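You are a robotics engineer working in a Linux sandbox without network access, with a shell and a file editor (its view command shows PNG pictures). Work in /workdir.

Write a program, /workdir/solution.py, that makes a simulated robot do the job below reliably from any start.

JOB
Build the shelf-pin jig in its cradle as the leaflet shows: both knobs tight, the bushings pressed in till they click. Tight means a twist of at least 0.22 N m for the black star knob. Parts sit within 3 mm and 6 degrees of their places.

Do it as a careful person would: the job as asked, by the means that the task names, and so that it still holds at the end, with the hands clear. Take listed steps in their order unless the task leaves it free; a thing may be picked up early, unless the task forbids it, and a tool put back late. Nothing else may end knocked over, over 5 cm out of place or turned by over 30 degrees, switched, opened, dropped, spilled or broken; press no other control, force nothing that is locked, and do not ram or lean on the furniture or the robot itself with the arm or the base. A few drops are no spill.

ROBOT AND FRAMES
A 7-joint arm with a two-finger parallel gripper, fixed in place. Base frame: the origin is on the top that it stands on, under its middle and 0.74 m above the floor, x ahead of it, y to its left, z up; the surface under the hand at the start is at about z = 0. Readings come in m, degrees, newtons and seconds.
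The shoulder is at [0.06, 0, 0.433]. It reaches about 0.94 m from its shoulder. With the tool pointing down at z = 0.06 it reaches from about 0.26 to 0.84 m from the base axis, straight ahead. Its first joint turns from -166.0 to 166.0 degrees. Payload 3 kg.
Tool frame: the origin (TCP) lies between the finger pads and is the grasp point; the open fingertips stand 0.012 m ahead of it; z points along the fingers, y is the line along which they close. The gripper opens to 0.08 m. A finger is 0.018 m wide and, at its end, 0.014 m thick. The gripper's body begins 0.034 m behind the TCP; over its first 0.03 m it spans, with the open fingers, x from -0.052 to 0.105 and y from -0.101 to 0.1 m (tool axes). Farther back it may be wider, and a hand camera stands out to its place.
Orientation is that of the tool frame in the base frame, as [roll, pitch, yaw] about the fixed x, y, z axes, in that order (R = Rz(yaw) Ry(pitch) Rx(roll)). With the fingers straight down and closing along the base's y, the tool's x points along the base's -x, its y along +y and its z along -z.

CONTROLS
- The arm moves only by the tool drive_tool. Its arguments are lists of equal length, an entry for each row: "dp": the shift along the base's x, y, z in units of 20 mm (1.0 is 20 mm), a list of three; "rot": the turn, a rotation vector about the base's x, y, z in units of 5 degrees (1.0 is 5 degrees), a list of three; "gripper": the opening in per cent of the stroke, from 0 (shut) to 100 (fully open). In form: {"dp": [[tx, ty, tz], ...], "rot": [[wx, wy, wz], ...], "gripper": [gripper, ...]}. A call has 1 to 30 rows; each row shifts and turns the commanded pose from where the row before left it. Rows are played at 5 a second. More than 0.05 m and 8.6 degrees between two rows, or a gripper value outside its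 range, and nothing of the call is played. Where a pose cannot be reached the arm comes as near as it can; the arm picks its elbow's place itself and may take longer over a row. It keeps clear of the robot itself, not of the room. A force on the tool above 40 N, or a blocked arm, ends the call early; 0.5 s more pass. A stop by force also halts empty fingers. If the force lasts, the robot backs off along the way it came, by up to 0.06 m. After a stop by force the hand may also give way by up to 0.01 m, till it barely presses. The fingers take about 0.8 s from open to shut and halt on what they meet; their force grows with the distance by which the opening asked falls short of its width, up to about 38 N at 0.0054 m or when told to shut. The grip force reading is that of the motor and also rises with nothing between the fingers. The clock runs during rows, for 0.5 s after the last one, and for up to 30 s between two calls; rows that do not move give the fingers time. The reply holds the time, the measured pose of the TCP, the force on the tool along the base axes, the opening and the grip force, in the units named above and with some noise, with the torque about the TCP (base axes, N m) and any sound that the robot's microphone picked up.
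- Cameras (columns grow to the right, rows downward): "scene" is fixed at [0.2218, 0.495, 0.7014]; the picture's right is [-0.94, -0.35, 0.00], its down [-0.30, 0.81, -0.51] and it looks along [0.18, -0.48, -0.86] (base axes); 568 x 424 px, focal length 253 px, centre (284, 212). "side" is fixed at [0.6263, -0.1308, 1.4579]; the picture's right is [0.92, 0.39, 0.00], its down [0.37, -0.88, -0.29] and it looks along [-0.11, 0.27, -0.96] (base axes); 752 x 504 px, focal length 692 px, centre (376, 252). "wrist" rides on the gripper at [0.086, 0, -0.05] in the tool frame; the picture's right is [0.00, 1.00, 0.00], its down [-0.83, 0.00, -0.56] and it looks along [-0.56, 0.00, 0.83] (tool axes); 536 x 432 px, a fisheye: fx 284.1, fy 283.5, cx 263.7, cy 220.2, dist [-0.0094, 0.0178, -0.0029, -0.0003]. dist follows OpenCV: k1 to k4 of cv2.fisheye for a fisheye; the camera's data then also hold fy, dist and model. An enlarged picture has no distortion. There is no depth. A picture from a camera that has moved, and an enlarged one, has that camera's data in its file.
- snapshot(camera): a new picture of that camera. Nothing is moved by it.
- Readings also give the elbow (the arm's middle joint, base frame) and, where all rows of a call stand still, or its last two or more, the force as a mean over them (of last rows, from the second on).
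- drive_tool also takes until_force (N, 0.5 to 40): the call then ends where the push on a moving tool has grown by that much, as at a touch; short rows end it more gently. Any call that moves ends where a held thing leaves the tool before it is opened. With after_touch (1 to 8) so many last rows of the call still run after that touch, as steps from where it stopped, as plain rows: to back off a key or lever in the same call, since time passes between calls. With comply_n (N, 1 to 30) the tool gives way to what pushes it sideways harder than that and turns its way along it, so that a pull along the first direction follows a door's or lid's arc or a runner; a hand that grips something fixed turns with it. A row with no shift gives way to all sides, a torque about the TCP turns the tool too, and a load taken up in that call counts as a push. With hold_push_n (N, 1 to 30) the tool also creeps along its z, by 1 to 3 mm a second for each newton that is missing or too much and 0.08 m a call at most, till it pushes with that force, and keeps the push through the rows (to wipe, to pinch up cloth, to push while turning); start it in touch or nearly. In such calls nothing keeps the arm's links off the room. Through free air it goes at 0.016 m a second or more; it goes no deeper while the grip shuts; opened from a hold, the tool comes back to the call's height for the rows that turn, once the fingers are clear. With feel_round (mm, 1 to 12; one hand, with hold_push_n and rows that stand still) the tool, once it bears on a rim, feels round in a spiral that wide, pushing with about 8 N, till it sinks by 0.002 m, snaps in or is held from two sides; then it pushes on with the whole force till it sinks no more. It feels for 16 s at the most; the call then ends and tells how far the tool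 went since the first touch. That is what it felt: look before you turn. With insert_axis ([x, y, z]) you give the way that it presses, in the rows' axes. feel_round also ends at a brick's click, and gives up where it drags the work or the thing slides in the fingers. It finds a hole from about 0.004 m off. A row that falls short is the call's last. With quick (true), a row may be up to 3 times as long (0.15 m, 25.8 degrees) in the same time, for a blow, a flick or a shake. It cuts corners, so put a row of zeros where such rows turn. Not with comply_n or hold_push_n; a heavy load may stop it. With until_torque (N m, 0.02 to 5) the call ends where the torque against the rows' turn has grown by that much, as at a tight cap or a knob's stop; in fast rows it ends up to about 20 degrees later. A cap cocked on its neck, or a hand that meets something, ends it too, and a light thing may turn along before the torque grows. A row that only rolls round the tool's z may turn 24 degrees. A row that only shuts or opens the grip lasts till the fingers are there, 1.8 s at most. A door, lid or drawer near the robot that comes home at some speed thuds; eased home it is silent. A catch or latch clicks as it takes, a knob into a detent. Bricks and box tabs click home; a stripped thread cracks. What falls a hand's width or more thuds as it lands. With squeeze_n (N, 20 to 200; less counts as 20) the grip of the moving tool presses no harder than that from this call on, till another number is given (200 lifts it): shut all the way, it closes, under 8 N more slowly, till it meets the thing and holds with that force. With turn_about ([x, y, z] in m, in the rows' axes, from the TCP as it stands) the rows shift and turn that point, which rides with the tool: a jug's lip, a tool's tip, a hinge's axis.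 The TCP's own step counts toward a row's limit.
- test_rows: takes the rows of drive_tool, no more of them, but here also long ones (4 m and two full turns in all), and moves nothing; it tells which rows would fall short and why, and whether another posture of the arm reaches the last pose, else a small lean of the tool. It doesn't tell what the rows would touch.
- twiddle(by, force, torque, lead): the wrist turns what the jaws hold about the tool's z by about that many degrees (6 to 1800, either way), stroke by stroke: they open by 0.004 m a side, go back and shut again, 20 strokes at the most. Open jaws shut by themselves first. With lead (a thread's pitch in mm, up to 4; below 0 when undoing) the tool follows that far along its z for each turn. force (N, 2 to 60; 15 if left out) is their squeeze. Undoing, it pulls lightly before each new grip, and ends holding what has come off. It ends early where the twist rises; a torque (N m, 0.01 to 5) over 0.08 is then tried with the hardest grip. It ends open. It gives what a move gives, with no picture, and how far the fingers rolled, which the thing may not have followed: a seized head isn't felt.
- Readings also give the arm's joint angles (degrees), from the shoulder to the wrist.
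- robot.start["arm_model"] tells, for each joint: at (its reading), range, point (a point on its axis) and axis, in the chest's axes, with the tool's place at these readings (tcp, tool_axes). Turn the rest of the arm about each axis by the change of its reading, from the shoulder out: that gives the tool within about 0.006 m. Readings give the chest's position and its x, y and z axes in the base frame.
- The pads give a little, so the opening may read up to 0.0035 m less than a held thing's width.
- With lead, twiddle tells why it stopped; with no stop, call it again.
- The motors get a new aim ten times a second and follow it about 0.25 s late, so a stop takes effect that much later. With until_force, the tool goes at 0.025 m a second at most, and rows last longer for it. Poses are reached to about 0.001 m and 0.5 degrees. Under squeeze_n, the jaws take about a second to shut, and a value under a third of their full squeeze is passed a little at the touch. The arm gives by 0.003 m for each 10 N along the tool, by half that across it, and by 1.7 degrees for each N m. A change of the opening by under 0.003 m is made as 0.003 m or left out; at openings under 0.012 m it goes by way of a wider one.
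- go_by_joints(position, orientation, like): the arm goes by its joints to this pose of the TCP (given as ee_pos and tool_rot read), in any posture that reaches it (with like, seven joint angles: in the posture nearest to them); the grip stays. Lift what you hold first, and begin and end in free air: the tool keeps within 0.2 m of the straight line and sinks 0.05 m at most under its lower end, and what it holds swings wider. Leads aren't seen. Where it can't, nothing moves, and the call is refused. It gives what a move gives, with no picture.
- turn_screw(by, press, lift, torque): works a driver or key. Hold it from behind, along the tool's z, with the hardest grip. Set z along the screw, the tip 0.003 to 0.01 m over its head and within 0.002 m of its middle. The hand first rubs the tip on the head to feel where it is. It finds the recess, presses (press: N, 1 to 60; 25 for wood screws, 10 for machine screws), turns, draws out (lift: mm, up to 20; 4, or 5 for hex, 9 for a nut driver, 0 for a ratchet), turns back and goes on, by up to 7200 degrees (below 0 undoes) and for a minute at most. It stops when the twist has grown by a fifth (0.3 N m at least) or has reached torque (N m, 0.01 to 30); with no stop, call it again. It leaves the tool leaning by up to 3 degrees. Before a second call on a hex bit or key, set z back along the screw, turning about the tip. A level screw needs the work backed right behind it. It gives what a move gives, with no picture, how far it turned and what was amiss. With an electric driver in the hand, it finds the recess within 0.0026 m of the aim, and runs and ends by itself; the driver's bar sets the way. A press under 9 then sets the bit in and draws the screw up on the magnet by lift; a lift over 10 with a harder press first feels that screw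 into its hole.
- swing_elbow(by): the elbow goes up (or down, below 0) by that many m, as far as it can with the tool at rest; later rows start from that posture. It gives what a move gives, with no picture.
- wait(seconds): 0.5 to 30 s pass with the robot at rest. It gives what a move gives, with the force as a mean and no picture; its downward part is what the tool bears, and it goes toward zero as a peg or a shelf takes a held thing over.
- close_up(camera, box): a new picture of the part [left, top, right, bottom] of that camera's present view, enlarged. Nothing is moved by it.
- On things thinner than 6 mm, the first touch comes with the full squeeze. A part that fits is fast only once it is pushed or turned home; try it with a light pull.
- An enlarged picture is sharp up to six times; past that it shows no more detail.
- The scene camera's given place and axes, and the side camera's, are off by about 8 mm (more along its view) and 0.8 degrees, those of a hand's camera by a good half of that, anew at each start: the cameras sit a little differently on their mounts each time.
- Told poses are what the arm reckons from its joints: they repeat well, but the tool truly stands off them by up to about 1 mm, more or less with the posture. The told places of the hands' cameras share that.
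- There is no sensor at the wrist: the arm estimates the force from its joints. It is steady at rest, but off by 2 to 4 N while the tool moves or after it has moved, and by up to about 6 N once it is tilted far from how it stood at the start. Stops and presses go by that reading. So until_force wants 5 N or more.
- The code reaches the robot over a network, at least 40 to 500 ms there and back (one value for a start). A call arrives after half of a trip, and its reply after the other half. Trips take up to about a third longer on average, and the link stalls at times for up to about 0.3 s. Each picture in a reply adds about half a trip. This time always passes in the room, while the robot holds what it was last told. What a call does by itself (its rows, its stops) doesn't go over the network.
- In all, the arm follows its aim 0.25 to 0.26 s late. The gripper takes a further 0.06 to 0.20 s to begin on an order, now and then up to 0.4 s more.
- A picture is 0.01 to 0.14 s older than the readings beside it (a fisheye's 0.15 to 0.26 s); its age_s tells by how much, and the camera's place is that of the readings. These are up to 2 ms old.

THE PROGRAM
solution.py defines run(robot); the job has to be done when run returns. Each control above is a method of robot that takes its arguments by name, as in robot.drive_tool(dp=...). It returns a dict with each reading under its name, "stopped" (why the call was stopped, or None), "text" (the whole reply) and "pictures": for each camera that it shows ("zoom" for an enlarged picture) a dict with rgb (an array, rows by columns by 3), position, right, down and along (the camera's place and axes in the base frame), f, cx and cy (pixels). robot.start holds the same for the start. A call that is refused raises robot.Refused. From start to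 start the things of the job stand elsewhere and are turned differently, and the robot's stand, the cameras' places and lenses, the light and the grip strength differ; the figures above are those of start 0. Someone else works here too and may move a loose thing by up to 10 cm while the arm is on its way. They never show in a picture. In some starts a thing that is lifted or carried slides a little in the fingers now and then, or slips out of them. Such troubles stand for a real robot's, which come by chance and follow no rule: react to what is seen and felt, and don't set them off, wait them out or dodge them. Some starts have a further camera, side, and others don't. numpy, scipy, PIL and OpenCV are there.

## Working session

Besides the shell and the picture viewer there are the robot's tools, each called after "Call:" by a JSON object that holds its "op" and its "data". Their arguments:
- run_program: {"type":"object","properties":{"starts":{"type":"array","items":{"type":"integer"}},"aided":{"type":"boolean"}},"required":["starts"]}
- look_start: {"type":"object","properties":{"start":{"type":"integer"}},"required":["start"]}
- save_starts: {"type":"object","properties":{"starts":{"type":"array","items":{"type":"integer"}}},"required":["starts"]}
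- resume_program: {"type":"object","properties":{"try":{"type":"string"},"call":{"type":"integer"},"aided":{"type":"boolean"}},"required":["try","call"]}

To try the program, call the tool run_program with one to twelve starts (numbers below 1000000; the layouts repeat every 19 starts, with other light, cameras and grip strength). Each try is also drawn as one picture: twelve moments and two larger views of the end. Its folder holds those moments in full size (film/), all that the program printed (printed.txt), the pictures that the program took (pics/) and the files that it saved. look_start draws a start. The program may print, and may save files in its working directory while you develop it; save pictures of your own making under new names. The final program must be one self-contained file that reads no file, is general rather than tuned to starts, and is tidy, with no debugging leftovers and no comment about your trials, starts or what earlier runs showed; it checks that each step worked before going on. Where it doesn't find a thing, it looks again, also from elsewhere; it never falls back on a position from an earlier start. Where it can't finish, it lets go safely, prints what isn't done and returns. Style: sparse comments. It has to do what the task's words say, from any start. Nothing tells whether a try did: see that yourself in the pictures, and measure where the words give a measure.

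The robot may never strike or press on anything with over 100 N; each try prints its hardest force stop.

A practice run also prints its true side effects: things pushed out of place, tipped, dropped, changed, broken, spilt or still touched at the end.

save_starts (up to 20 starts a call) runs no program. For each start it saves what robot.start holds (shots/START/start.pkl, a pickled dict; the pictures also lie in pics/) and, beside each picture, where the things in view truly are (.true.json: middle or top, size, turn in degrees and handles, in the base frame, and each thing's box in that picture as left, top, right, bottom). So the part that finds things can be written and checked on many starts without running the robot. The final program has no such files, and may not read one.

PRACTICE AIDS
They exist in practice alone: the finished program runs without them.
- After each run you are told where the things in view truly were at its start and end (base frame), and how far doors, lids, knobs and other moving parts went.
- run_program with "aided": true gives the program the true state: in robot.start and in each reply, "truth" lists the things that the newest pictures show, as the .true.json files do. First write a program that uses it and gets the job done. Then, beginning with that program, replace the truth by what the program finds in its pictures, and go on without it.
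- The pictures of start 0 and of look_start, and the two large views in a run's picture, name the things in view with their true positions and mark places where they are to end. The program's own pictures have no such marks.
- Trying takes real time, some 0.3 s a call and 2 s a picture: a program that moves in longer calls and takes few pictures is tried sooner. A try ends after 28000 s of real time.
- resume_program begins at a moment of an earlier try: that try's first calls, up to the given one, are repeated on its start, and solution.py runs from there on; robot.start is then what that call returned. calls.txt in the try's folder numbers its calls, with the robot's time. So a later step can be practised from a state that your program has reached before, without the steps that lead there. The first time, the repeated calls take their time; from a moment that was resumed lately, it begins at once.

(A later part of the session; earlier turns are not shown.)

Call:
{"op": "run_program", "data": {"starts": [3994,4089,4032,3006,4108,4127,4146,4165]}}

```text
start 3994: the program ran to its end; ended at 1634 s after 1035 calls; force stops 2, the hardest at 59 N; side effects: none; picture: runs/040_start3994/film.png
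truly, at the start (base frame, m): studded maple fence middle [0.441, 0.286, 0.027], turned -13.0 degrees; blue guide plate middle [0.84, 0.154, 0.018], turned 98.0 degrees; red index pin middle [0.302, 0.091, 0.018], turned -149.0 degrees; white nylon washer middle [0.697, 0.245, 0.029], turned 0.0 degrees; white nylon washer middle [0.696, 0.3, 0.029], turned 0.0 degrees; steel drill bushing middle [0.074, 0.249, 0.011], turned 149.0 degrees; steel drill bushing middle [0.438, 0.125, 0.011], turned -39.0 degrees; steel drill bushing middle [0.237, -0.05, 0.011], turned -99.0 degrees; steel drill bushing middle [0.151, 0.299, 0.011], turned 63.0 degrees; steel drill bushing middle [0.397, 0.36, 0.011], turned 163.0 degrees; black star knob middle [0.602, 0.108, 0.011], turned 15.0 degrees; black star knob middle [0.612, 0.161, 0.013], turned -52.0 degrees; jig leaflet middle [0.429, 0.499, 0.133], turned -4.0 degrees; bushing holder middle [0.159, 0.186, 0.009], turned -1.0 degrees
truly, at the end (base frame, m): studded maple fence middle [0.429, 0.201, 0.039], turned 0.0 degrees; blue guide plate middle [0.429, 0.183, 0.044], turned 0.0 degrees; red index pin middle [0.509, 0.166, 0.055], turned 174.0 degrees; white nylon washer middle [0.311, 0.202, 0.053], turned -53.0 degrees; white nylon washer middle [0.547, 0.2, 0.053], turned 22.0 degrees; steel drill bushing middle [0.476, 0.166, 0.049], turned 76.0 degrees; steel drill bushing middle [0.348, 0.167, 0.049], turned -27.0 degrees; steel drill bushing middle [0.444, 0.166, 0.049], turned -104.0 degrees; steel drill bushing middle [0.38, 0.167, 0.049], turned -35.0 degrees; steel drill bushing middle [0.412, 0.167, 0.049], turned 78.0 degrees; black star knob middle [0.31, 0.202, 0.067], turned -158.0 degrees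; black star knob middle [0.547, 0.199, 0.067], turned -101.0 degrees; knob holder middle [0.697, 0.2, 0.017], turned 0.0 degrees; jig leaflet middle [0.429, 0.499, 0.133], turned -4.0 degrees; plate rest middle [0.84, 0.154, 0.006], turned 8.0 degrees
The jig is built.

start 4089: the program ran to its end; ended at 1349 s after 887 calls; force stops 2, the hardest at 40 N; side effects: none; picture: runs/040_start4089/film.png
truly, at the start (base frame, m): studded maple fence middle [0.44, 0.286, 0.027], turned -13.0 degrees; blue guide plate middle [0.84, 0.154, 0.018], turned 98.0 degrees; red index pin middle [0.302, 0.091, 0.018], turned -149.0 degrees; white nylon washer middle [0.697, 0.246, 0.029], turned 0.0 degrees; white nylon washer middle [0.696, 0.301, 0.029], turned 0.0 degrees; steel drill bushing middle [0.074, 0.249, 0.011], turned 149.0 degrees; steel drill bushing middle [0.437, 0.125, 0.011], turned -39.0 degrees; steel drill bushing middle [0.237, -0.05, 0.011], turned -99.0 degrees; steel drill bushing middle [0.151, 0.299, 0.011], turned 63.0 degrees; steel drill bushing middle [0.397, 0.36, 0.011], turned 163.0 degrees; black star knob middle [0.602, 0.109, 0.011], turned 15.0 degrees; black star knob middle [0.612, 0.161, 0.013], turned -52.0 degrees; jig leaflet middle [0.429, 0.499, 0.133], turned -4.0 degrees; bushing holder middle [0.159, 0.186, 0.009], turned -1.0 degrees
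truly, at the end (base frame, m): studded maple fence middle [0.429, 0.201, 0.039], turned -1.0 degrees; blue guide plate middle [0.43, 0.183, 0.044], turned 0.0 degrees; red index pin middle [0.51, 0.165, 0.055], turned -169.0 degrees; white nylon washer middle [0.311, 0.202, 0.053], turned -56.0 degrees; white nylon washer middle [0.548, 0.2, 0.053], turned 37.0 degrees; steel drill bushing middle [0.478, 0.166, 0.049], turned -152.0 degrees; steel drill bushing middle [0.35, 0.166, 0.049], turned -34.0 degrees; steel drill bushing middle [0.414, 0.166, 0.049], turned 98.0 degrees; steel drill bushing middle [0.382, 0.166, 0.049], turned -44.0 degrees; steel drill bushing middle [0.446, 0.166, 0.049], turned 109.0 degrees; black star knob middle [0.546, 0.201, 0.067], turned 131.0 degrees; black star knob middle [0.312, 0.201, 0.067], turned -54.0 degrees; knob holder middle [0.697, 0.201, 0.017], turned 0.0 degrees; jig leaflet middle [0.429, 0.499, 0.133], turned -4.0 degrees; plate rest middle [0.84, 0.154, 0.006], turned 8.0 degrees
The jig is built.

start 4032: the program ran to its end; ended at 1841 s after 1011 calls; force stops 4, the hardest at 101 N; side effects: none; picture: runs/040_start4032/film.png
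truly, at the start (base frame, m): studded maple fence middle [0.44, 0.286, 0.027], turned -13.0 degrees; blue guide plate middle [0.84, 0.154, 0.018], turned 98.0 degrees; red index pin middle [0.302, 0.091, 0.018], turned -149.0 degrees; white nylon washer middle [0.697, 0.246, 0.029], turned 0.0 degrees; white nylon washer middle [0.696, 0.301, 0.029], turned 0.0 degrees; steel drill bushing middle [0.074, 0.249, 0.011], turned 149.0 degrees; steel drill bushing middle [0.437, 0.125, 0.011], turned -39.0 degrees; steel drill bushing middle [0.237, -0.05, 0.011], turned -99.0 degrees; steel drill bushing middle [0.151, 0.299, 0.011], turned 63.0 degrees; steel drill bushing middle [0.397, 0.36, 0.011], turned 163.0 degrees; black star knob middle [0.602, 0.109, 0.011], turned 15.0 degrees; black star knob middle [0.612, 0.161, 0.013], turned -52.0 degrees
truly, at the end (base frame, m): studded maple fence middle [0.428, 0.202, 0.039], turned 0.0 degrees; blue guide plate middle [0.428, 0.183, 0.044], turned 0.0 degrees; red index pin middle [0.508, 0.166, 0.055], turned -165.0 degrees; white nylon washer middle [0.546, 0.2, 0.053], turned -16.0 degrees; white nylon washer middle [0.31, 0.202, 0.053], turned -85.0 degrees; steel drill bushing middle [0.476, 0.166, 0.049], turned 51.0 degrees; steel drill bushing middle [0.348, 0.167, 0.049], turned 26.0 degrees; steel drill bushing middle [0.444, 0.166, 0.049], turned 65.0 degrees; steel drill bushing middle [0.412, 0.167, 0.049], turned -49.0 degrees; steel drill bushing middle [0.38, 0.167, 0.049], turned 88.0 degrees; black star knob middle [0.545, 0.2, 0.067], turned -140.0 degrees; black star knob middle [0.311, 0.202, 0.067], turned -54.0 degrees; knob holder middle [0.697, 0.201, 0.017], turned 0.0 degrees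; jig leaflet middle [0.429, 0.499, 0.133], turned -4.0 degrees; plate rest middle [0.84, 0.154, 0.006], turned 8.0 degrees
The jig is built.

start 3006: the program ran to its end; ended at 1662 s after 963 calls; force stops 2, the hardest at 78 N; side effects: none; picture: runs/040_start3006/film.png
truly, at the start (base frame, m): studded maple fence middle [0.441, 0.286, 0.027], turned -13.0 degrees; blue guide plate middle [0.84, 0.154, 0.018], turned 98.0 degrees; red index pin middle [0.302, 0.091, 0.018], turned -149.0 degrees; white nylon washer middle [0.697, 0.245, 0.029], turned 0.0 degrees; white nylon washer middle [0.696, 0.3, 0.029], turned 0.0 degrees; steel drill bushing middle [0.074, 0.249, 0.011], turned 149.0 degrees; steel drill bushing middle [0.438, 0.125, 0.011], turned -39.0 degrees; steel drill bushing middle [0.237, -0.05, 0.011], turned -99.0 degrees; steel drill bushing middle [0.151, 0.299, 0.011], turned 63.0 degrees; steel drill bushing middle [0.397, 0.36, 0.011], turned 163.0 degrees; black star knob middle [0.602, 0.108, 0.011], turned 15.0 degrees; black star knob middle [0.612, 0.161, 0.013], turned -52.0 degrees; knob holder middle [0.697, 0.2, 0.017], turned 0.0 degrees
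truly, at the end (base frame, m): studded maple fence middle [0.429, 0.201, 0.039], turned 0.0 degrees; blue guide plate middle [0.429, 0.183, 0.044], turned 0.0 degrees; red index pin middle [0.509, 0.166, 0.055], turned -77.0 degrees; white nylon washer middle [0.547, 0.201, 0.053], turned -19.0 degrees; white nylon washer middle [0.312, 0.202, 0.053], turned 47.0 degrees; steel drill bushing middle [0.477, 0.166, 0.049], turned 80.0 degrees; steel drill bushing middle [0.381, 0.166, 0.049], turned 31.0 degrees; steel drill bushing middle [0.445, 0.166, 0.049], turned 82.0 degrees; steel drill bushing middle [0.413, 0.166, 0.049], turned -43.0 degrees; steel drill bushing middle [0.349, 0.166, 0.049], turned 150.0 degrees; black star knob middle [0.31, 0.202, 0.067], turned -170.0 degrees; black star knob middle [0.548, 0.199, 0.067], turned -69.0 degrees; knob holder middle [0.697, 0.2, 0.017], turned 0.0 degrees; jig leaflet middle [0.429, 0.499, 0.133], turned -4.0 degrees; plate rest middle [0.84, 0.154, 0.006], turned 8.0 degrees
The jig is built.

start 4108: the program ran to its end; ended at 1504 s after 931 calls; force stops 0; side effects: none; picture: runs/040_start4108/film.png
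truly, at the start (base frame, m): studded maple fence middle [0.441, 0.286, 0.027], turned -13.0 degrees; blue guide plate middle [0.84, 0.154, 0.018], turned 98.0 degrees; red index pin middle [0.302, 0.091, 0.018], turned -149.0 degrees; white nylon washer middle [0.697, 0.245, 0.029], turned 0.0 degrees; white nylon washer middle [0.696, 0.3, 0.029], turned 0.0 degrees; steel drill bushing middle [0.074, 0.249, 0.011], turned 149.0 degrees; steel drill bushing middle [0.438, 0.125, 0.011], turned -39.0 degrees; steel drill bushing middle [0.237, -0.05, 0.011], turned -99.0 degrees; steel drill bushing middle [0.151, 0.299, 0.011], turned 63.0 degrees; steel drill bushing middle [0.397, 0.36, 0.011], turned 163.0 degrees; black star knob middle [0.602, 0.108, 0.011], turned 15.0 degrees; black star knob middle [0.612, 0.161, 0.013], turned -52.0 degrees; jig leaflet middle [0.429, 0.499, 0.133], turned -4.0 degrees; bushing holder middle [0.159, 0.186, 0.009], turned -1.0 degrees
truly, at the end (base frame, m): studded maple fence middle [0.429, 0.201, 0.039], turned -1.0 degrees; blue guide plate middle [0.43, 0.183, 0.044], turned -1.0 degrees; red index pin middle [0.51, 0.166, 0.055], turned -171.0 degrees; white nylon washer middle [0.312, 0.202, 0.053], turned -90.0 degrees; white nylon washer middle [0.548, 0.2, 0.053], turned -18.0 degrees; steel drill bushing middle [0.478, 0.166, 0.049], turned 32.0 degrees; steel drill bushing middle [0.414, 0.167, 0.049], turned 5.0 degrees; steel drill bushing middle [0.446, 0.166, 0.049], turned -102.0 degrees; steel drill bushing middle [0.382, 0.167, 0.049], turned -19.0 degrees; steel drill bushing middle [0.35, 0.167, 0.049], turned 155.0 degrees; black star knob middle [0.311, 0.203, 0.067], turned 91.0 degrees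; black star knob middle [0.548, 0.198, 0.067], turned -81.0 degrees; knob holder middle [0.696, 0.2, 0.017], turned 1.0 degrees; jig leaflet middle [0.429, 0.499, 0.133], turned -4.0 degrees; plate rest middle [0.84, 0.154, 0.006], turned 8.0 degrees
The jig is built.

start 4127: the program ran to its end; ended at 1503 s after 950 calls; force stops 3, the hardest at 79 N; side effects: none; picture: runs/040_start4127/film.png
truly, at the start (base frame, m): studded maple fence middle [0.441, 0.286, 0.027], turned -13.0 degrees; blue guide plate middle [0.84, 0.154, 0.018], turned 98.0 degrees; red index pin middle [0.302, 0.091, 0.018], turned -149.0 degrees; white nylon washer middle [0.697, 0.245, 0.029], turned 0.0 degrees; white nylon washer middle [0.696, 0.3, 0.029], turned 0.0 degrees; steel drill bushing middle [0.074, 0.249, 0.011], turned 149.0 degrees; steel drill bushing middle [0.438, 0.125, 0.011], turned -39.0 degrees; steel drill bushing middle [0.237, -0.05, 0.011], turned -99.0 degrees; steel drill bushing middle [0.151, 0.299, 0.011], turned 63.0 degrees; steel drill bushing middle [0.397, 0.36, 0.011], turned 163.0 degrees; black star knob middle [0.602, 0.108, 0.011], turned 15.0 degrees; black star knob middle [0.612, 0.161, 0.013], turned -52.0 degrees; jig leaflet middle [0.429, 0.499, 0.133], turned -4.0 degrees; bushing holder middle [0.159, 0.186, 0.009], turned -1.0 degrees
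truly, at the end (base frame, m): studded maple fence middle [0.429, 0.201, 0.039], turned 0.0 degrees; blue guide plate middle [0.429, 0.184, 0.044], turned 0.0 degrees; red index pin middle [0.509, 0.167, 0.055], turned 173.0 degrees; white nylon washer middle [0.312, 0.202, 0.053], turned -74.0 degrees; white nylon washer middle [0.547, 0.201, 0.053], turned -32.0 degrees; steel drill bushing middle [0.476, 0.166, 0.049], turned 24.0 degrees; steel drill bushing middle [0.348, 0.167, 0.049], turned -32.0 degrees; steel drill bushing middle [0.412, 0.167, 0.049], turned 68.0 degrees; steel drill bushing middle [0.38, 0.167, 0.049], turned -34.0 degrees; steel drill bushing middle [0.444, 0.167, 0.049], turned 107.0 degrees; black star knob middle [0.313, 0.202, 0.067], turned -7.0 degrees; black star knob middle [0.548, 0.199, 0.067], turned -69.0 degrees; knob holder middle [0.697, 0.2, 0.017], turned 0.0 degrees; jig leaflet middle [0.429, 0.499, 0.133], turned -4.0 degrees; plate rest middle [0.84, 0.154, 0.006], turned 8.0 degrees
The jig is built.

start 4146: the program ran to its end; ended at 1463 s after 880 calls; force stops 1, the hardest at 40 N; side effects: none; picture: runs/040_start4146/film.png
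truly, at the start (base frame, m): studded maple fence middle [0.44, 0.286, 0.027], turned -13.0 degrees; blue guide plate middle [0.84, 0.154, 0.018], turned 98.0 degrees; red index pin middle [0.302, 0.091, 0.018], turned -149.0 degrees; white nylon washer middle [0.697, 0.246, 0.029], turned 0.0 degrees; white nylon washer middle [0.696, 0.301, 0.029], turned 0.0 degrees; steel drill bushing middle [0.074, 0.249, 0.011], turned 149.0 degrees; steel drill bushing middle [0.437, 0.125, 0.011], turned -39.0 degrees; steel drill bushing middle [0.237, -0.05, 0.011], turned -99.0 degrees; steel drill bushing middle [0.151, 0.299, 0.011], turned 63.0 degrees; steel drill bushing middle [0.397, 0.36, 0.011], turned 163.0 degrees; black star knob middle [0.602, 0.109, 0.011], turned 15.0 degrees; black star knob middle [0.612, 0.161, 0.013], turned -52.0 degrees; jig leaflet middle [0.429, 0.499, 0.133], turned -4.0 degrees; bushing holder middle [0.159, 0.186, 0.009], turned -1.0 degrees
truly, at the end (base frame, m): studded maple fence middle [0.429, 0.201, 0.039], turned 0.0 degrees; blue guide plate middle [0.43, 0.184, 0.044], turned 0.0 degrees; red index pin middle [0.51, 0.166, 0.055], turned -87.0 degrees; white nylon washer middle [0.312, 0.202, 0.053], turned -2.0 degrees; white nylon washer middle [0.547, 0.2, 0.053], turned -29.0 degrees; steel drill bushing middle [0.445, 0.167, 0.049], turned -149.0 degrees; steel drill bushing middle [0.349, 0.167, 0.049], turned -32.0 degrees; steel drill bushing middle [0.413, 0.167, 0.049], turned 82.0 degrees; steel drill bushing middle [0.381, 0.167, 0.049], turned -47.0 degrees; steel drill bushing middle [0.477, 0.166, 0.049], turned -180.0 degrees; black star knob middle [0.546, 0.199, 0.067], turned -143.0 degrees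; black star knob middle [0.312, 0.201, 0.067], turned -49.0 degrees; knob holder middle [0.697, 0.201, 0.017], turned 0.0 degrees; jig leaflet middle [0.429, 0.499, 0.133], turned -4.0 degrees; plate rest middle [0.84, 0.154, 0.006], turned 8.0 degrees; bushing holder middle [0.172, 0.186, 0.009], turned 0.0 degrees
The jig is built.

start 4165: the program ran to its end; ended at 1339 s after 850 calls; force stops 1, the hardest at 49 N; side effects: none; picture: runs/040_start4165/film.png
truly, at the start (base frame, m): studded maple fence middle [0.44, 0.286, 0.027], turned -13.0 degrees; blue guide plate middle [0.84, 0.154, 0.018], turned 98.0 degrees; red index pin middle [0.302, 0.091, 0.018], turned -149.0 degrees; white nylon washer middle [0.697, 0.246, 0.029], turned 0.0 degrees; white nylon washer middle [0.696, 0.301, 0.029], turned 0.0 degrees; steel drill bushing middle [0.074, 0.249, 0.011], turned 149.0 degrees; steel drill bushing middle [0.437, 0.125, 0.011], turned -39.0 degrees; steel drill bushing middle [0.237, -0.05, 0.011], turned -99.0 degrees; steel drill bushing middle [0.151, 0.299, 0.011], turned 63.0 degrees; steel drill bushing middle [0.397, 0.36, 0.011], turned 163.0 degrees; black star knob middle [0.602, 0.109, 0.011], turned 15.0 degrees; black star knob middle [0.612, 0.161, 0.013], turned -52.0 degrees; jig leaflet middle [0.429, 0.499, 0.133], turned -4.0 degrees; bushing holder middle [0.159, 0.186, 0.009], turned -1.0 degrees
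truly, at the end (base frame, m): studded maple fence middle [0.429, 0.201, 0.039], turned 0.0 degrees; blue guide plate middle [0.43, 0.184, 0.044], turned 0.0 degrees; red index pin middle [0.51, 0.167, 0.055], turned -58.0 degrees; white nylon washer middle [0.312, 0.203, 0.053], turned -43.0 degrees; white nylon washer middle [0.547, 0.201, 0.053], turned -12.0 degrees; steel drill bushing middle [0.478, 0.167, 0.049], turned 140.0 degrees; steel drill bushing middle [0.414, 0.167, 0.049], turned 20.0 degrees; steel drill bushing middle [0.382, 0.167, 0.049], turned 95.0 degrees; steel drill bushing middle [0.35, 0.167, 0.049], turned -29.0 degrees; steel drill bushing middle [0.446, 0.167, 0.049], turned 117.0 degrees; black star knob middle [0.31, 0.202, 0.067], turned 179.0 degrees; black star knob middle [0.548, 0.199, 0.067], turned -73.0 degrees; knob holder middle [0.697, 0.201, 0.017], turned 0.0 degrees; jig leaflet middle [0.429, 0.499, 0.133], turned -4.0 degrees; plate rest middle [0.84, 0.154, 0.006], turned 8.0 degrees
The jig is built.
```

```bash
cd /workdir; for d in runs/040*; do echo == $d; grep -n "passed its limit\|\] drag\|TROUBLE" $d/log.txt | cut -c1-260; done
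```

```text
== runs/040_start3006
227:[c638 1113s v154]    drive_tool {'until_force': 33} [380.4 166.   72.6] F [1.4 0.3 0.3] w 6.7 stopped in row 11: the force on the tool passed its limit at 40 N (the readings are from after the stop); the commanded pose is now the measured one [heard: snap]
261:[c751 1300s v178] drag bushing holder [159.17 185.57   0.  ] yaw 89.41 tilt 0.0 [18.  0.  0.] [158.16 185.57  32.97] yaw 180.00 tilt 147.0@180 [ 46.   21.5   1.6 161.2  50.1  30.7  -2.7]
263:[c754 1308s v178]    drive_tool {'hold_push_n': 15, 'insert_axis': [0, 0, -1]} [160.9 185.8  33.6] F [ 5.2  3.3 -0.6] w 1.9 stopped in row 3: the force on the tool passed its limit at 78 N (the readings are from after the stop); the commanded pose is now t
266:[c770 1354s v182] drag bushing holder [159.   185.56   0.  ] yaw 89.42 tilt 0.0 [18.  0.  0.] [157.99 185.56  32.97] yaw 180.00 tilt 147.0@180 [ 47.9  21.5   0.2 161.1  51.1  31.2  -3.7]
270:[c790 1404s v186] drag bushing [ 74.33 249.08  10.22] yaw -119.92 tilt 0.4 [ 0. 35.  0.] [ 74.33 248.07  36.24] yaw -90.00 tilt 147.0@-90 [ 86.3  24.5   1.  150.3  -3.1  38.5   0.3]
== runs/040_start3994
245:[c683 1084s v164]    drive_tool {'until_force': 33} [411.6 166.4  72.6] F [-0.6  1.8  2.4] w 0 stopped in row 11: the force on the tool passed its limit at 40 N (the readings are from after the stop); the commanded pose is now the measured one [heard: snap
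265:[c766 1229s v178] drag bushing holder [158.63 185.45   0.  ] yaw 89.50 tilt 0.0 [18.  0.  0.] [175.65 185.03  32.97] yaw -165.00 tilt 147.0@-165 [ 50.2  22.5  -2.  157.7  34.6  33.1  -1.5]
267:[c769 1237s v178]    drive_tool {'hold_push_n': 15, 'insert_axis': [0, 0, -1]} [176.4 184.8  33.3] F [1.2 2.3 0.8] w 4.8 stopped in row 3: the force on the tool passed its limit at 59 N (the readings are from after the stop); the commanded pose is now the 
270:[c785 1281s v182] drag bushing holder [158.46 185.48   0.  ] yaw 89.52 tilt 0.0 [18.  0.  0.] [157.45 185.48  32.97] yaw 180.00 tilt 147.0@180 [ 46.4  21.6   1.5 161.2  50.3  30.6  -3.1]
274:[c805 1329s v186] drag bushing [ 73.61 248.57  10.32] yaw -39.71 tilt 0.4 [ 0. 35.  0.] [ 73.61 247.56  36.36] yaw -90.00 tilt 147.0@-90 [ 92.5  24.2  -3.9 150.7   1.1  38.   -2.6]
296:[c902 1469s v206] TROUBLE the bushing slipped out of the fingers
== runs/040_start4032
206:[c568 1089s v138]    drive_tool {'until_force': 33} [348.6 166.4  72.9] F [1.4 0.4 1.6] w 0 stopped in row 10: the force on the tool passed its limit at 46 N (the readings are from after the stop); the commanded pose is now the measured one [heard: snap]
235:[c656 1214s v158]    drive_tool {'until_force': 33} [412.1 164.9  72.6] F [1.8 0.6 0.4] w 0 stopped in row 10: the force on the tool passed its limit at 40 N (the readings are from after the stop); the commanded pose is now the measured one [heard: snap]
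256:[c728 1353s v174] drag bushing holder [158.74 185.88   0.  ] yaw 89.39 tilt 0.0 [18.  0.  0.] [157.73 185.88  32.97] yaw 180.00 tilt 147.0@180 [ 46.4  21.4   1.5 161.3  50.3  30.6  -3.3]
258:[c731 1362s v174]    drive_tool {'hold_push_n': 15, 'insert_axis': [0, 0, -1]} [158.1 185.   33.1] F [4.6 2.3 2.6] w 0 stopped in row 3: the force on the tool passed its limit at 101 N (the readings are from after the stop); the commanded pose is now the m
261:[c747 1410s v178] drag bushing holder [158.71 185.84   0.  ] yaw 89.39 tilt 0.0 [18.  0.  0.] [157.7  185.84  32.97] yaw 180.00 tilt 147.0@180 [ 45.1  21.5   2.5 161.4  50.1  30.3  -3.1]
263:[c750 1421s v178]    drive_tool {'hold_push_n': 15, 'insert_axis': [0, 0, -1]} [175.4 185.9  33.3] F [ 1.9  1.3 -1. ] w 0 stopped in row 10: the force on the tool passed its limit at 62 N (the readings are from after the stop); the commanded pose is now th
270:[c773 1469s v183] TROUBLE the bushing slipped out of the fingers
281:[c808 1525s v193] TROUBLE the bushing slipped out of the fingers
295:[c870 1623s v209] TROUBLE the bushing slipped out of the fingers
== runs/040_start4089
212:[c594 940s v144]    drive_tool {'until_force': 33} [348.8 167.5  72.5] F [-0.1  0.4  3. ] w 0 stopped in row 10: the force on the tool passed its limit at 40 N (the readings are from after the stop); the commanded pose is now the measured one [heard: snap]
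261:[c753 1160s v178] drag bushing holder [158.62 185.88   0.  ] yaw 89.53 tilt 0.0 [18.  0.  0.] [175.64 185.47  32.97] yaw -165.00 tilt 147.0@-165 [ 49.1  22.6  -1.1 157.7  33.8  32.9  -0.8]
262:[c755 1168s v178]    drive_tool {'until_force': 6} [175.9 184.7  33.3] F [-0.8  0.4  2.2] w 0 stopped in row 17: the force on the tool passed its limit at 40 N (the readings are from after the stop); the commanded pose is now the measured one 
== runs/040_start4108
259:[c781 1263s v182] drag bushing holder [158.92 185.65   0.  ] yaw 89.44 tilt 0.0 [18.  0.  0.] [157.91 185.65  32.97] yaw 180.00 tilt 147.0@180 [ 46.5  21.5   1.1 161.2  50.3  31.   -3.3]
263:[c800 1318s v186] drag bushing holder [161.63 185.7    0.  ] yaw 89.41 tilt 0.0 [18.  0.  0.] [160.62 185.7   32.97] yaw 180.00 tilt 147.0@180 [ 46.9  21.7   0.5 160.9  50.6  31.1  -3.8]
270:[c823 1368s v191] TROUBLE the fingers did not get round the part
== runs/040_start4127
214:[c594 948s v145]    drive_tool {'until_force': 33} [348.9 166.7  72.3] F [ 1.4 -0.1  0.9] w 2 stopped in row 11: the force on the tool passed its limit at 58 N (the readings are from after the stop); the commanded pose is now the measured one [heard: snap]
262:[c751 1170s v179] drag bushing holder [159.01 185.4    0.  ] yaw 89.45 tilt 0.0 [18.  0.  0.] [157.99 185.4   32.97] yaw 180.00 tilt 147.0@180 [ 45.9  21.6   1.7 161.2  50.4  30.7  -3.5]
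264:[c754 1178s v179]    drive_tool {'hold_push_n': 15, 'insert_axis': [0, 0, -1]} [159.  185.1  33.4] F [-1.1  2.4  1. ] w 0 stopped in row 3: the force on the tool passed its limit at 79 N (the readings are from after the stop); the commanded pose is now the
267:[c770 1223s v183] drag bushing holder [158.99 185.39   0.  ] yaw 89.45 tilt 0.0 [18.  0.  0.] [157.98 185.39  32.97] yaw 180.00 tilt 147.0@180 [ 46.   21.6   1.7 161.3  50.4  30.6  -3.5]
269:[c773 1232s v183]    drive_tool {'hold_push_n': 15, 'insert_axis': [0, 0, -1]} [162.1 185.5  33.3] F [-0.2  2.2  0.7] w 0 stopped in row 6: the force on the tool passed its limit at 40 N (the readings are from after the stop); the commanded pose is now the
272:[c790 1270s v187] drag bushing [ 73.9  248.78  10.6 ] yaw -67.76 tilt 0.4 [ 0. 35.  0.] [ 73.9  247.77  36.62] yaw -90.00 tilt 147.0@-90 [ 86.   24.2   1.3 150.5  -2.9  38.3   0.2]
276:[c810 1317s v191] drag bushing [ 73.33 260.03   7.88] yaw 1.63 tilt 69.1@92 [ 0. 35.  0.] [ 73.6  259.05  35.75] yaw -75.00 tilt 147.0@-75 [ 91.5  24.8   0.1 149.1 -11.8  39.1  -2.2]
== runs/040_start4146
225:[c609 1059s v148]    drive_tool {'until_force': 33} [379.7 168.4  73. ] F [-1.   0.1  2.1] w 0 stopped in row 10: the force on the tool passed its limit at 40 N (the readings are from after the stop); the commanded pose is now the measured one [heard: snap
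244:[c678 1184s v162] drag bushing holder [158.21 186.46   0.  ] yaw 89.62 tilt 0.0 [18.  0.  0.] [175.24 186.08  32.97] yaw -165.00 tilt 147.0@-165 [ 49.1  22.5  -1.  157.8  34.1  32.9  -1.1]
272:[c785 1338s v189] TROUBLE the bushing is not where it was
== runs/040_start4165
210:[c562 932s v137]    drive_tool {'until_force': 33} [348.3 167.5  72.4] F [-0.7 -1.2  6.2] w 1.6 stopped in row 10: the force on the tool passed its limit at 49 N (the readings are from after the stop); the commanded pose is now the measured one [heard: sna
258:[c717 1151s v171] drag bushing holder [158.89 185.87   0.  ] yaw 89.41 tilt 0.0 [18.  0.  0.] [175.91 185.42  32.97] yaw -165.00 tilt 147.0@-165 [ 49.2  22.5  -1.2 157.8  34.1  32.8  -1.2]
```

```bash
cd /workdir; cat src/f_arm.py; cat dev/log.py; cat dev/lg.sh
```

```text
# ---------------------------------------------------------------- moving

class Arm:
    """The robot's controls, and ways for it that keep clear of the scene."""

    def __init__(self, robot, scene):
        self.robot, self.scene = robot, scene
        self.load, self.dropped, self.clicks = None, None, 0
        self.read(robot.start)
        self.opening = self.width
        self.eye = Eye(robot.snapshot(camera="wrist")["pictures"]["wrist"], self.pose)

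    def read(self, reply):
        axes = Rotation.from_euler("xyz", reply["tool_rot"], degrees=True).as_matrix()
        self.pose = Pose(axes, np.array(reply["ee_pos"], float))
        self.joints = np.array(reply["joint angles"], float)
        self.width, self.stopped = reply["gripper_width"], reply.get("stopped") or ""
        self.twist = reply["wrist_torque"][2]
        self.clicks += any(sound in line for line in reply.get("text", "").splitlines()
                           for sound in ("snap", "click") if line.startswith("heard"))
        if self.load and (self.width < EMPTY or "left the tool" in self.stopped):
            lost, self.load = self.carried()[0], None
            self.dropped = self.scene.add(lost.shape, level(*lost.pose.p[:2], 15 * MM, lost.pose.yaw), [lost.shape] * 9)
            raise Trouble(f"the {lost.shape.name} slipped out of the fingers")

    def rows(self, way):
        legs = list(zip([self.pose, *way], way))
        return dict(dp=[((b.p - a.p) / 0.02).tolist() for a, b in legs],
                    rot=[(np.degrees(turn_of(b.R @ a.R.T)) / 5).tolist() for a, b in legs],
                    gripper=[min(100.0, float(100 * self.opening / STROKE))] * len(legs))

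    def follow(self, way, **options):
        """Passes through the poses, five a second; tells whether nothing stopped it."""
        for first in range(0, len(way), 30):
            self.read(self.robot.drive_tool(**self.rows(way[first:first + 30]), **options))
            if self.stopped:
                return False
        return True

    def straight(self, goal, speed, rest=0):
        twist = np.degrees(norm(turn_of(goal.R @ self.pose.R.T)))
        count = int(np.clip(np.ceil(max(5 * norm(goal.p - self.pose.p) / speed, twist / 7)), 1, 30 - rest))
        return [between(self.pose, goal, min(1.0, (k + 1) / count)) for k in range(count + rest)]

    def move(self, goal, speed=0.12, rest=1, **options):
        return self.follow(self.straight(goal, speed, rest), **options)

    def stay(self, rows=1, **options):
        self.move(self.pose, rest=rows - 1, **options)

    def can_follow(self, way):
        step = len(way) // 30 + 1
        return "fall short" not in self.robot.test_rows(**self.rows(way[(len(way) - 1) % step::step]))["text"]

    def grip(self, opening):
        self.opening = min(opening, STROKE)
        self.stay()

    def snapshot(self):
        picture = self.robot.snapshot(camera="wrist")["pictures"]["wrist"]
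        return View(picture, self.eye, self.eye.note(picture, self.pose), self.width)

    def preview(self, tool):
        return View(self.eye.lens, self.eye, tool @ self.eye.told_mount, self.width)

    def close_up(self, points, margin):
        """An enlarged picture of the points and the margin round them."""
        lens = self.preview(self.pose)
        pixels = lens.project(np.reshape(points, (-1, 1, 3)) + margin * np.r_[lens.camera.R.T, -lens.camera.R.T])
        low, high = pixels.min((0, 1)), pixels.max((0, 1))
        size = np.array([lens.width, lens.height])
        half = np.clip((high - low) / 2, 30, size / 2)
        middle = np.clip((low + high) / 2, half, size - half)
        box = [int(v) for v in np.r_[middle - half, middle + half]]
        picture = self.robot.close_up(camera="wrist", box=box)["pictures"]["zoom"]
        return View(picture, self.eye, self.eye.note(picture, self.pose), self.width)

    def body(self):
        """The hand and what it holds, in the tool's frame."""
        return np.r_[hand(self.width), self.load.balls] if self.load else hand(self.width)

    def carried(self):
        return [Thing(self.load.shape, self.pose @ self.load.pose)] if self.load else []

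    def least_gap(self, body, way, ignore=()):
        """The clearance along straight legs through the given poses."""
        poses = [between(a, b, share) for a, b in zip(way, way[1:])
                 for share in np.linspace(0, 1, int(norm(b.p - a.p) / 0.012) + 2)]
        return min(self.scene.clearance(placed(body, pose), ignore, 10 * MM) for pose in poses)

    def withdraw(self):
        """Goes from among the things into free air."""
        body, start = self.body(), self.pose
        if self.scene.room(placed(body, start)) > 22 * MM:
            return
        ways = [(k + height * 10, [start, start.moved(back * 0.04), start.moved(back * 0.04).lifted(height)])
                for k, back in enumerate((UP, -start.axis) if self.load else (-start.axis, UP))
                for height in (0.03, 0.07, 0.12)]
        for rise, reach, way in itertools.product((0.03, 0.015), (0.04, 0.08, 0.13), heading(np.arange(0, 360, 45))):
            aside = start.lifted(rise).moved(way * reach)
            ways.append((3 + 10 * reach - 30 * rise, [start, start.lifted(rise), aside, aside.lifted(0.12)]))

        def surcharge(way):
            if self.posture(way[-1]) is None:
                return None
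            gap = self.least_gap(body, [between(*way[:2], 0.3), *way[1:]])
            return max(0, 6 - gap / MM) + max(0, 38 - self.scene.room(placed(body, way[-1])) / MM) / 5

        way = next(cheapest(ways, surcharge), ways[0][1])
        for before, pose in zip(way, way[1:]):
            if not self.move(pose, 0.06 if before is start else 0.12, rest=0):
                raise Trouble("the hand is caught")

    def links_room(self, joints):
        links = forward(joints)[1]
        from_pole = norm(links[:, :2] / MM - POLE[:2]) - links[:, 3] / MM - POLE[2]
        return min(self.scene.room(links[:4], [self.scene.stand]), self.scene.room(links[4:]),
                   from_pole.min() * MM - 10 * MM, links[:, 0].min() + 0.22)

    def posture(self, tool, near=None, pull=0.003):
        """The easiest joint angles that reach the pose with the links clear, or None."""
        options = postures(tool)
        cost = strain(options) + pull * norm(options - (self.joints if near is None else near))
        for joints in options[np.argsort(cost)][:60:3]:
            if self.links_room(joints) > 5 * MM:
                return joints
        return None

    def posture_along(self, way):
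        """Joint angles for the way's first pose from which the arm gets through all of it, or None."""
        options = postures(way[0], 12)
        for first in options[np.argsort(strain(options))][:8]:
            joints = first
            for tool in way:
                before, joints = joints, self.posture(tool, joints, 0.3)
                if joints is None or abs(joints - before).max() > 35:
                    break
            else:
                return first
        return None

    def room(self, joints):
        return min(self.scene.room(placed(self.body(), forward(joints)[0])), self.links_room(joints) + 15 * MM)

    def clear(self, a, b):
        """Whether the straight way between two postures keeps off the things."""
        least = min(self.room(a), self.room(b))
        need = min(25 * MM, least - 0.3 * abs(least)) - 0.5 * MM
        steps = np.linspace(a, b, int(abs(b - a).sum() / 7) + 3)[1:-1]
        return all(self.room(joints) >= need for joints in (*steps[2::4], *steps))

    def overhead(self, joints, heights=(0.14, 0.2, 0.3, 0.42, 0.55)):
        """Yields plain postures out in the open, with a clear way to them from the given one."""
        out = (forward(joints)[0].p - SHOULDER)[:2]
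        for swerve, reach, height in itertools.product(either_way(30), (0.62, 0.5), heights):
            yaw, radius = bearing(out) + swerve, np.clip(norm(out), 0.82 - reach + height / 2, reach)
            options = postures(Pose(tool_axes(yaw), np.r_[SHOULDER[:2], height] + heading(yaw) * radius))
            for plain in options[np.argsort(strain(options))[:1]]:
                plain[6] = joints[6]
                if self.room(plain) > 30 * MM and self.clear(joints, plain):
                    yield plain

    def route(self, goal):
        """Joint angles to pass through on a clear way to the goal's, or None."""
        if self.clear(self.joints, goal):
            return [goal]
        ends = [self.joints], [goal]
        for pair in itertools.zip_longest(self.overhead(self.joints), self.overhead(goal)):
            for side, via in enumerate(pair):
                if via is None:
                    continue
                for other in ends[1 - side]:
                    if self.clear(via, other):
                        way = [other, via] if side else [via, other]
                        return [stop for stop in way if stop is not self.joints and stop is not goal] + [goal]
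                ends[side].append(via)
        return None

    def go_by_joints(self, tool, like):
        """One leg of a way, by rows if the robot won't go by its joints; tells whether it went."""
        angles = Rotation.from_matrix(tool.R).as_euler("xyz", degrees=True).tolist()
        try:
            self.read(self.robot.go_by_joints(position=tool.p.tolist(), orientation=angles, like=like.tolist()))
        except self.robot.Refused:
            steps = np.linspace(self.joints, like, int(abs(like - self.joints) @ [2, 2, 2, 2, 1, 1, 1] / 6) + 3)
            way = [forward(joints)[0] for joints in steps[1:-1]] + [tool]
            if not self.can_follow(way):
                return False
            self.follow(way)
        return True

    def travel(self, tool, joints=None, plans=4):
        """Goes to the pose through free air; tells whether it could."""
        self.withdraw()
        joints = self.posture(tool) if joints is None else joints
        way = None if joints is None else self.route(joints)
        for stop in way or ():
            legs = int(abs(stop - self.joints)[:6].max() / 55) + 1
            for like in np.linspace(self.joints, stop, legs + 1)[1:]:
                before, last = self.pose, np.allclose(like, joints)
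                if not self.go_by_joints(tool if last else forward(like)[0], like):
                    return False
                if self.stopped:
                    self.stay(4)
                    self.back_off(before)
                if not last and abs(self.joints - like).max() > 25:
                    return plans > 1 and self.travel(tool, joints, plans - 1)
        return bool(way)

    def back_off(self, before):
        """After a bump: goes back a little and keeps out of that place."""
        bump = self.pose
        self.move(between(bump, before, min(1.0, 0.08 / (norm(before.p - bump.p) + 1e-6))), 0.05)
        self.scene.add(Board("bump", 60, 60, 100), level(*(bump.p + unit(bump.p - before.p) * 0.1)))
        raise Trouble("the arm met something on its way")

    def look_at(self, point, distance, yaws=range(0, 360, 30), slants=(0, 15, 30, 45), ignore=()):
        """Brings the camera to that distance from the point, with a free sight of it."""
        mount, body, options = self.eye.mount, self.body(), []
        sight = mount.R @ unit([0, -0.1, 1])
        for yaw, slant in itertools.product(yaws, slants):
            axes = tool_axes(yaw, angle(sight, UP) - slant)
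            tool = Pose(axes, point - axes @ (mount.p + sight * distance))
            joints = self.posture(tool) if self.scene.room(placed(body, tool)) > 25 * MM else None
            if joints is not None:
                cost = strain(joints) + abs(joints - self.joints).max() / 60 + abs(slant - slants[0]) / 8
                options.append((cost, tool, joints))
        around = point + 25 * MM * heading(np.arange(0, 360, 90))
        ignore = [*ignore, *(thing for thing in self.scene.things if thing.shape.bounds[1, 2] < 45 * MM)]
        for _, tool, joints in by_cost(options):
            if not self.scene.hides(tool(mount.p), around, ignore).any() and self.travel(tool, joints):
                self.stay()
                return True
        return False


import pickle as _pk, time as _tm, traceback as _tb
np.set_printoptions(suppress=True, precision=2, linewidth=220)
_S = dict(n=0, arm=None, tag='', truth=None, t0=_tm.time(), clock=0, calls=0)
def _fmt(a):
    if isinstance(a, Fit): return f"{_fmt(a.pose)} score {a.score:.2f}"
    if isinstance(a, Pose): return f"{np.round(a.p*1000,2)} yaw {a.yaw:.2f} tilt {a.tilt:.1f}" + (f"@{bearing(a.axis):.0f}" if 2 < a.tilt < 178 else "")
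    if isinstance(a, Thing): return f"{a.shape.name} {_fmt(a.pose)}"
    if isinstance(a, Shape): return a.name
    if isinstance(a, (float, np.floating)): return f"{a:.4g}"
    if isinstance(a, (list, tuple)): return '[' + '; '.join(map(_fmt, a)) + ']'
    return str(a)
def LOG(*a):
    with open('log.txt', 'a') as f: f.write(f"[c{_S['calls']} {_S['clock']:.0f}s v{_S['n']}] " + ' '.join(map(_fmt, a)) + '\n')
_STD = ('clock','ee_pos','tool_rot','force','wrist_torque','gripper_width','finger_force','joint angles','elbow','chest position','chest axes',"joints allow a turn about the tool's z of",'mean force')
class Spy:
    def __init__(s, r):
        s.r = r; s.start = r.start; s.Refused = r.Refused; _S['truth'] = r.start.get('truth')
    def __getattr__(s, name):
        def call(**k):
            _S['calls'] += 1
            try: r = getattr(s.r, name)(**k)
            except s.r.Refused as e:
                LOG('REFUSED', name, str(e)[:200], np.round(k.get('like', 0)), np.round(k.get('position', 0), 3)); raise
            _S['clock'] = r.get('clock', _S['clock'])
            if r.get('truth') is not None: _S['truth'] = r['truth']
            if 'ee_pos' in r:
                extra = [l[:260] for l in r['text'].split('\n') if l.split(':')[0] not in _STD and l.strip() and not l.startswith(('truth', 'stop'))]
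                opts = {a: b for a, b in k.items() if a not in ('dp', 'rot', 'gripper', 'position', 'orientation', 'like')}
                line = ' '.join(map(_fmt, (name, opts or '', np.array(r['ee_pos']) * 1000, 'F', np.array(r['force']), 'w', r['gripper_width'] * 1000, (r["stopped"] or "")[:200].replace("the force on the tool changed by as much as was asked", "asked"), extra or '')))
                with open('moves.txt', 'a') as f: f.write(f"[c{_S['calls']} {_S['clock']:.0f}s] {line} rot {r['tool_rot']} T {r['wrist_torque']} q {r['joint angles']}\n")
                if extra or r['stopped']: LOG('  ', line)
            elif name == 'test_rows' and 'fall short' in r['text']: LOG('   test_rows', r['text'][:250])
            return r
        return call
_vi = View.__init__
def _view_init(s, picture, eye, told, opening):
    _vi(s, picture, eye, told, opening)
    if picture is not eye.lens and _S.get('save', True):
        d = dict(picture); d['rgb'] = cv2.imencode('.png', picture['rgb'])[1]
        d.update(told=tuple(told), opening=opening, error=eye.error, gain=eye.gain, mount=tuple(eye.told_mount), tag=_S['tag'], truth=_S['truth'], clock=_S['clock'])
        arm = _S['arm']
        if arm: d.update(calls=_S['calls'], top=arm.scene.walls and arm.scene.walls.shape.top, asked=arm.opening, scene=[(t.shape.name, tuple(t.pose), dict({k: v for k, v in vars(t).items() if isinstance(v, (bool, int, float))}, guesses=[g.name for g in t.guesses])) for t in arm.scene.things], load=arm.load and (arm.load.shape.name, tuple(arm.load.pose)))
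        _pk.dump(d, open(f"v{_S['n']:03d}.pkl", 'wb')); s.n = _S['n']; _S['n'] += 1
View.__init__ = _view_init
_ai = Arm.__init__
def _arm_init(s, *a):
    _ai(s, *a); _S['arm'] = s
Arm.__init__ = _arm_init
#!/bin/bash
# lg.sh run from to [width] [file]
awk -v a=$2 -v b=$3 '{n=substr($1,3)+0} n>=a && n<=b' /workdir/runs/$1/${5:-log}.txt | grep -v "gone\|noticed" | sed 's/; the commanded pose[^[]*//; s/stopped in row/row/; s/drive_tool //; s/  */ /g' | cut -c1-${4:-170}
```

```bash
cd /workdir; dev/lg.sh 040_start4032 727 733 420 moves; echo; dev/lg.sh 040_start4032 747 751 420 moves; echo;  dev/lg.sh 040_start4127 751 755 420 moves; echo; dev/lg.sh 040_start4089 753 757 420 moves; echo; dev/lg.sh 040_start4146 678 682 420 moves; echo;  dev/lg.sh 040_start4108 781 785 420 moves; echo; dev/lg.sh 040_start4127 592 595 420 moves
```

```text
[c727 1353s] go_by_joints [192.8 185.5 88. ] F [ 2.7 0.7 -1. ] w 0 rot [180.0, -32.9, -179.7] T [0.06, 0.23, -0.01] q [46.4, 21.4, 1.5, 161.3, 50.3, 30.6, -3.3]
[c729 1357s] {'until_force': 9} [161.4 185.5 39.5] F [3.3 2.2 0. ] w 0 rot [-179.9, -32.9, 179.6] T [0.01, 0.35, 0.07] q [43.1, 33.8, 10.1, 157.7, 64.7, 22.3, -13.8]
[c730 1361s] {'until_force': 6} [158.1 185.5 33.1] F [ 2.7 0.1 -0.5] w 0 row 15: asked[-179.9, -32.9, 179.6] T [0.15, 0.21, -0.22] q [42.7, 35.5, 11.0, 157.0, 66.3, 21.2, -15.1]
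[c731 1362s] {'hold_push_n': 15, 'insert_axis': [0, 0, -1]} [158.1 185. 33.1] F [4.6 2.3 2.6] w 0 row 3: the force on the tool passed its limit at 101 N (the readings are from after the stop)[-179.8, -33.0, 179.5] T [0.22, 0.37, -0.03] q [42.7, 35.5, 10.8, 157.0, 65.9, 21.4, -14.8]
[c732 1364s] [179.5 185. 66.7] F [2. 2.1 2. ] w 0 rot [-179.8, -33.1, 179.5] T [0.1, 0.05, -0.12] q [44.5, 26.7, 5.6, 160.0, 56.3, 27.0, -7.2]
[c733 1366s] [180.1 185.6 187.2] F [2.7 1.9 1. ] w 0 rot [-179.8, -32.9, 179.5] T [0.07, 0.27, -0.23] q [45.6, -6.1, -0.5, 170.9, 33.2, 44.7, 15.7]

[c748 1414s] {'until_force': 9} [161.7 186.8 39.7] F [ 3.2 -0.1 -0.9] w 0 rot [180.0, -32.9, 179.9] T [0.33, 0.23, -0.12] q [43.9, 33.7, 9.7, 157.5, 64.8, 22.6, -13.8]
[c749 1418s] {'until_force': 6} [158.2 187.1 33.3] F [2.7 0.7 0.3] w 0 row 15: asked[180.0, -32.8, 179.9] T [0.22, 0.31, -0.13] q [43.4, 35.4, 10.7, 156.8, 66.5, 21.5, -15.3]
[c750 1421s] {'hold_push_n': 15, 'insert_axis': [0, 0, -1]} [175.4 185.9 33.3] F [ 1.9 1.3 -1. ] w 0 row 10: the force on the tool passed its limit at 62 N (the readings are from after the stop)[-180.0, -33.3, 179.9] T [0.08, 0.18, -0.23] q [43.4, 35.1, 7.5, 155.7, 61.8, 23.8, -13.3]
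[c751 1423s] [197. 185.5 67.1] F [ 0.8 0.9 -0.1] w 0 rot [179.9, -33.3, 180.0] T [0.21, 0.14, -0.11] q [45.1, 26.8, 2.2, 158.4, 52.7, 29.3, -6.4]

[c752 1173s] {'until_force': 9} [161.9 185.5 39.6] F [1.1 2.1 2.6] w 0 rot [179.9, -32.9, 180.0] T [-0.01, -0.16, 0.22] q [42.9, 33.7, 10.1, 157.7, 64.4, 22.3, -13.9]
[c753 1177s] {'until_force': 6} [158. 185.1 33.1] F [-0.2 1.4 3.1] w 0 row 18: asked[179.9, -32.9, 180.0] T [0.07, -0.03, 0.15] q [42.4, 35.5, 11.2, 157.0, 66.1, 21.1, -15.5]
[c754 1178s] {'hold_push_n': 15, 'insert_axis': [0, 0, -1]} [159. 185.1 33.4] F [-1.1 2.4 1. ] w 0 row 3: the force on the tool passed its limit at 79 N (the readings are from after the stop)[179.9, -32.8, 180.0] T [-0.13, 0.02, 0.12] q [42.4, 35.4, 11.1, 157.0, 65.9, 21.1, -15.4]
[c755 1180s] [180.3 184.6 67. ] F [-1. 1.8 0.7] w 0 rot [179.9, -32.8, 180.0] T [-0.19, -0.02, 0.04] q [44.2, 26.6, 5.9, 160.1, 56.3, 26.7, -7.7]

[c754 1164s] {'until_force': 9} [179.9 186.3 40.8] F [-1. 1.2 1.7] w 0 rot [-179.9, -32.9, -165.1] T [0.03, -0.27, 0.2] q [45.9, 32.9, 6.2, 156.7, 42.6, 23.4, -7.1]
[c755 1168s] {'until_force': 6} [175.9 184.7 33.3] F [-0.8 0.4 2.2] w 0 row 17: the force on the tool passed its limit at 40 N (the readings are from after the stop)[-179.9, -32.8, -165.1] T [-0.17, -0.25, 0.0] q [45.1, 34.7, 7.3, 156.4, 43.8, 21.8, -8.1]
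[c756 1170s] {'hold_push_n': 15, 'insert_axis': [0, 0, -1]} [193.4 185.2 33. ] F [-5.3 1.7 13. ] w 0 rot [180.0, -33.0, -165.0] T [-0.24, -0.1, 0.03] q [45.2, 34.7, 4.6, 154.7, 40.9, 24.1, -7.6]
[c757 1172s] [194.5 184.7 69.9] F [-1.8 1.2 2.2] w 0 rot [179.9, -32.9, -165.0] T [-0.09, -0.31, -0.1] q [47.0, 26.0, 2.3, 158.7, 37.5, 28.5, -3.9]

[c679 1188s] {'until_force': 9} [179.7 187.1 39.7] F [ 0.8 -0.5 0.6] w 0 rot [179.8, -32.9, -164.8] T [-0.18, -0.07, -0.06] q [45.8, 33.2, 6.3, 156.5, 42.9, 23.3, -7.5]
[c680 1192s] {'until_force': 6} [175.6 185.3 33.6] F [ 1.1 -0.3 -0.6] w 0 row 16: asked[-179.6, -33.0, -165.1] T [-0.11, 0.0, -0.07] q [45.7, 34.7, 6.9, 156.3, 43.5, 22.2, -7.6]
[c681 1194s] {'hold_push_n': 15, 'insert_axis': [0, 0, -1]} [193.9 185.3 33.2] F [-3. -1.3 8.8] w 0 rot [-179.8, -33.3, -165.0] T [0.07, -0.08, -0.26] q [45.7, 34.6, 4.1, 154.5, 40.5, 24.6, -7.2]
[c682 1196s] [194.2 185.4 70.1] F [ 0.9 -1.1 0.6] w 0 rot [-179.7, -33.1, -165.0] T [-0.04, -0.11, -0.22] q [47.6, 26.0, 1.9, 158.6, 37.2, 28.8, -3.5]

[c782 1267s] {'until_force': 9} [162.1 185.6 39.6] F [1.1 1.5 1.1] w 0 rot [179.9, -33.1, -179.8] T [-0.05, 0.24, 0.12] q [43.6, 33.7, 9.6, 157.6, 64.3, 22.7, -13.9]
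[c783 1270s] {'until_force': 6} [158.2 186. 33.2] F [-0.1 0.9 1.9] w 0 row 16: asked[179.9, -33.0, -179.8] T [-0.05, 0.05, 0.0] q [43.1, 35.4, 10.6, 156.9, 65.9, 21.6, -15.3]
[c784 1273s] {'hold_push_n': 15, 'insert_axis': [0, 0, -1]} [175. 185.3 33.2] F [-5.5 0.5 11.6] w 0 rot [179.9, -33.0, 179.8] T [-0.18, 0.07, 0.02] q [43.0, 35.1, 8.0, 155.9, 62.4, 23.2, -13.7]
[c785 1275s] [197.8 185.4 63.6] F [-1.6 0.9 1.2] w 0 rot [179.9, -33.0, 179.7] T [-0.06, 0.08, -0.19] q [44.6, 27.6, 2.8, 158.1, 53.5, 28.4, -7.0]

[c593 945s] [348.8 167.2 79.6] F [0.6 0.8 1.3] w 0 rot [-180.0, 0.1, 74.2] T [0.04, 0.14, 0.22] q [30.4, 28.0, -11.1, 156.6, -51.2, -6.5, -182.6]
[c594 948s] {'until_force': 33} [348.9 166.7 72.3] F [ 1.4 -0.1 0.9] w 2 row 11: the force on the tool passed its limit at 58 N (the readings are from after the stop)[heard: snap] rot [-180.0, 0.1, 74.1] T [0.09, 0.2, 0.28] q [32.0, 29.8, -12.5, 155.8, -51.1, -7.9, -182.2]
[c595 949s] [348.7 166.7 112.4] F [-0.4 0.4 -0.9] w 0 rot [-180.0, 0.1, 74.2] T [0.04, 0.09, 0.02] q [16.7, 19.6, 1.8, 159.9, -49.1, 0.9, -186.7]
```

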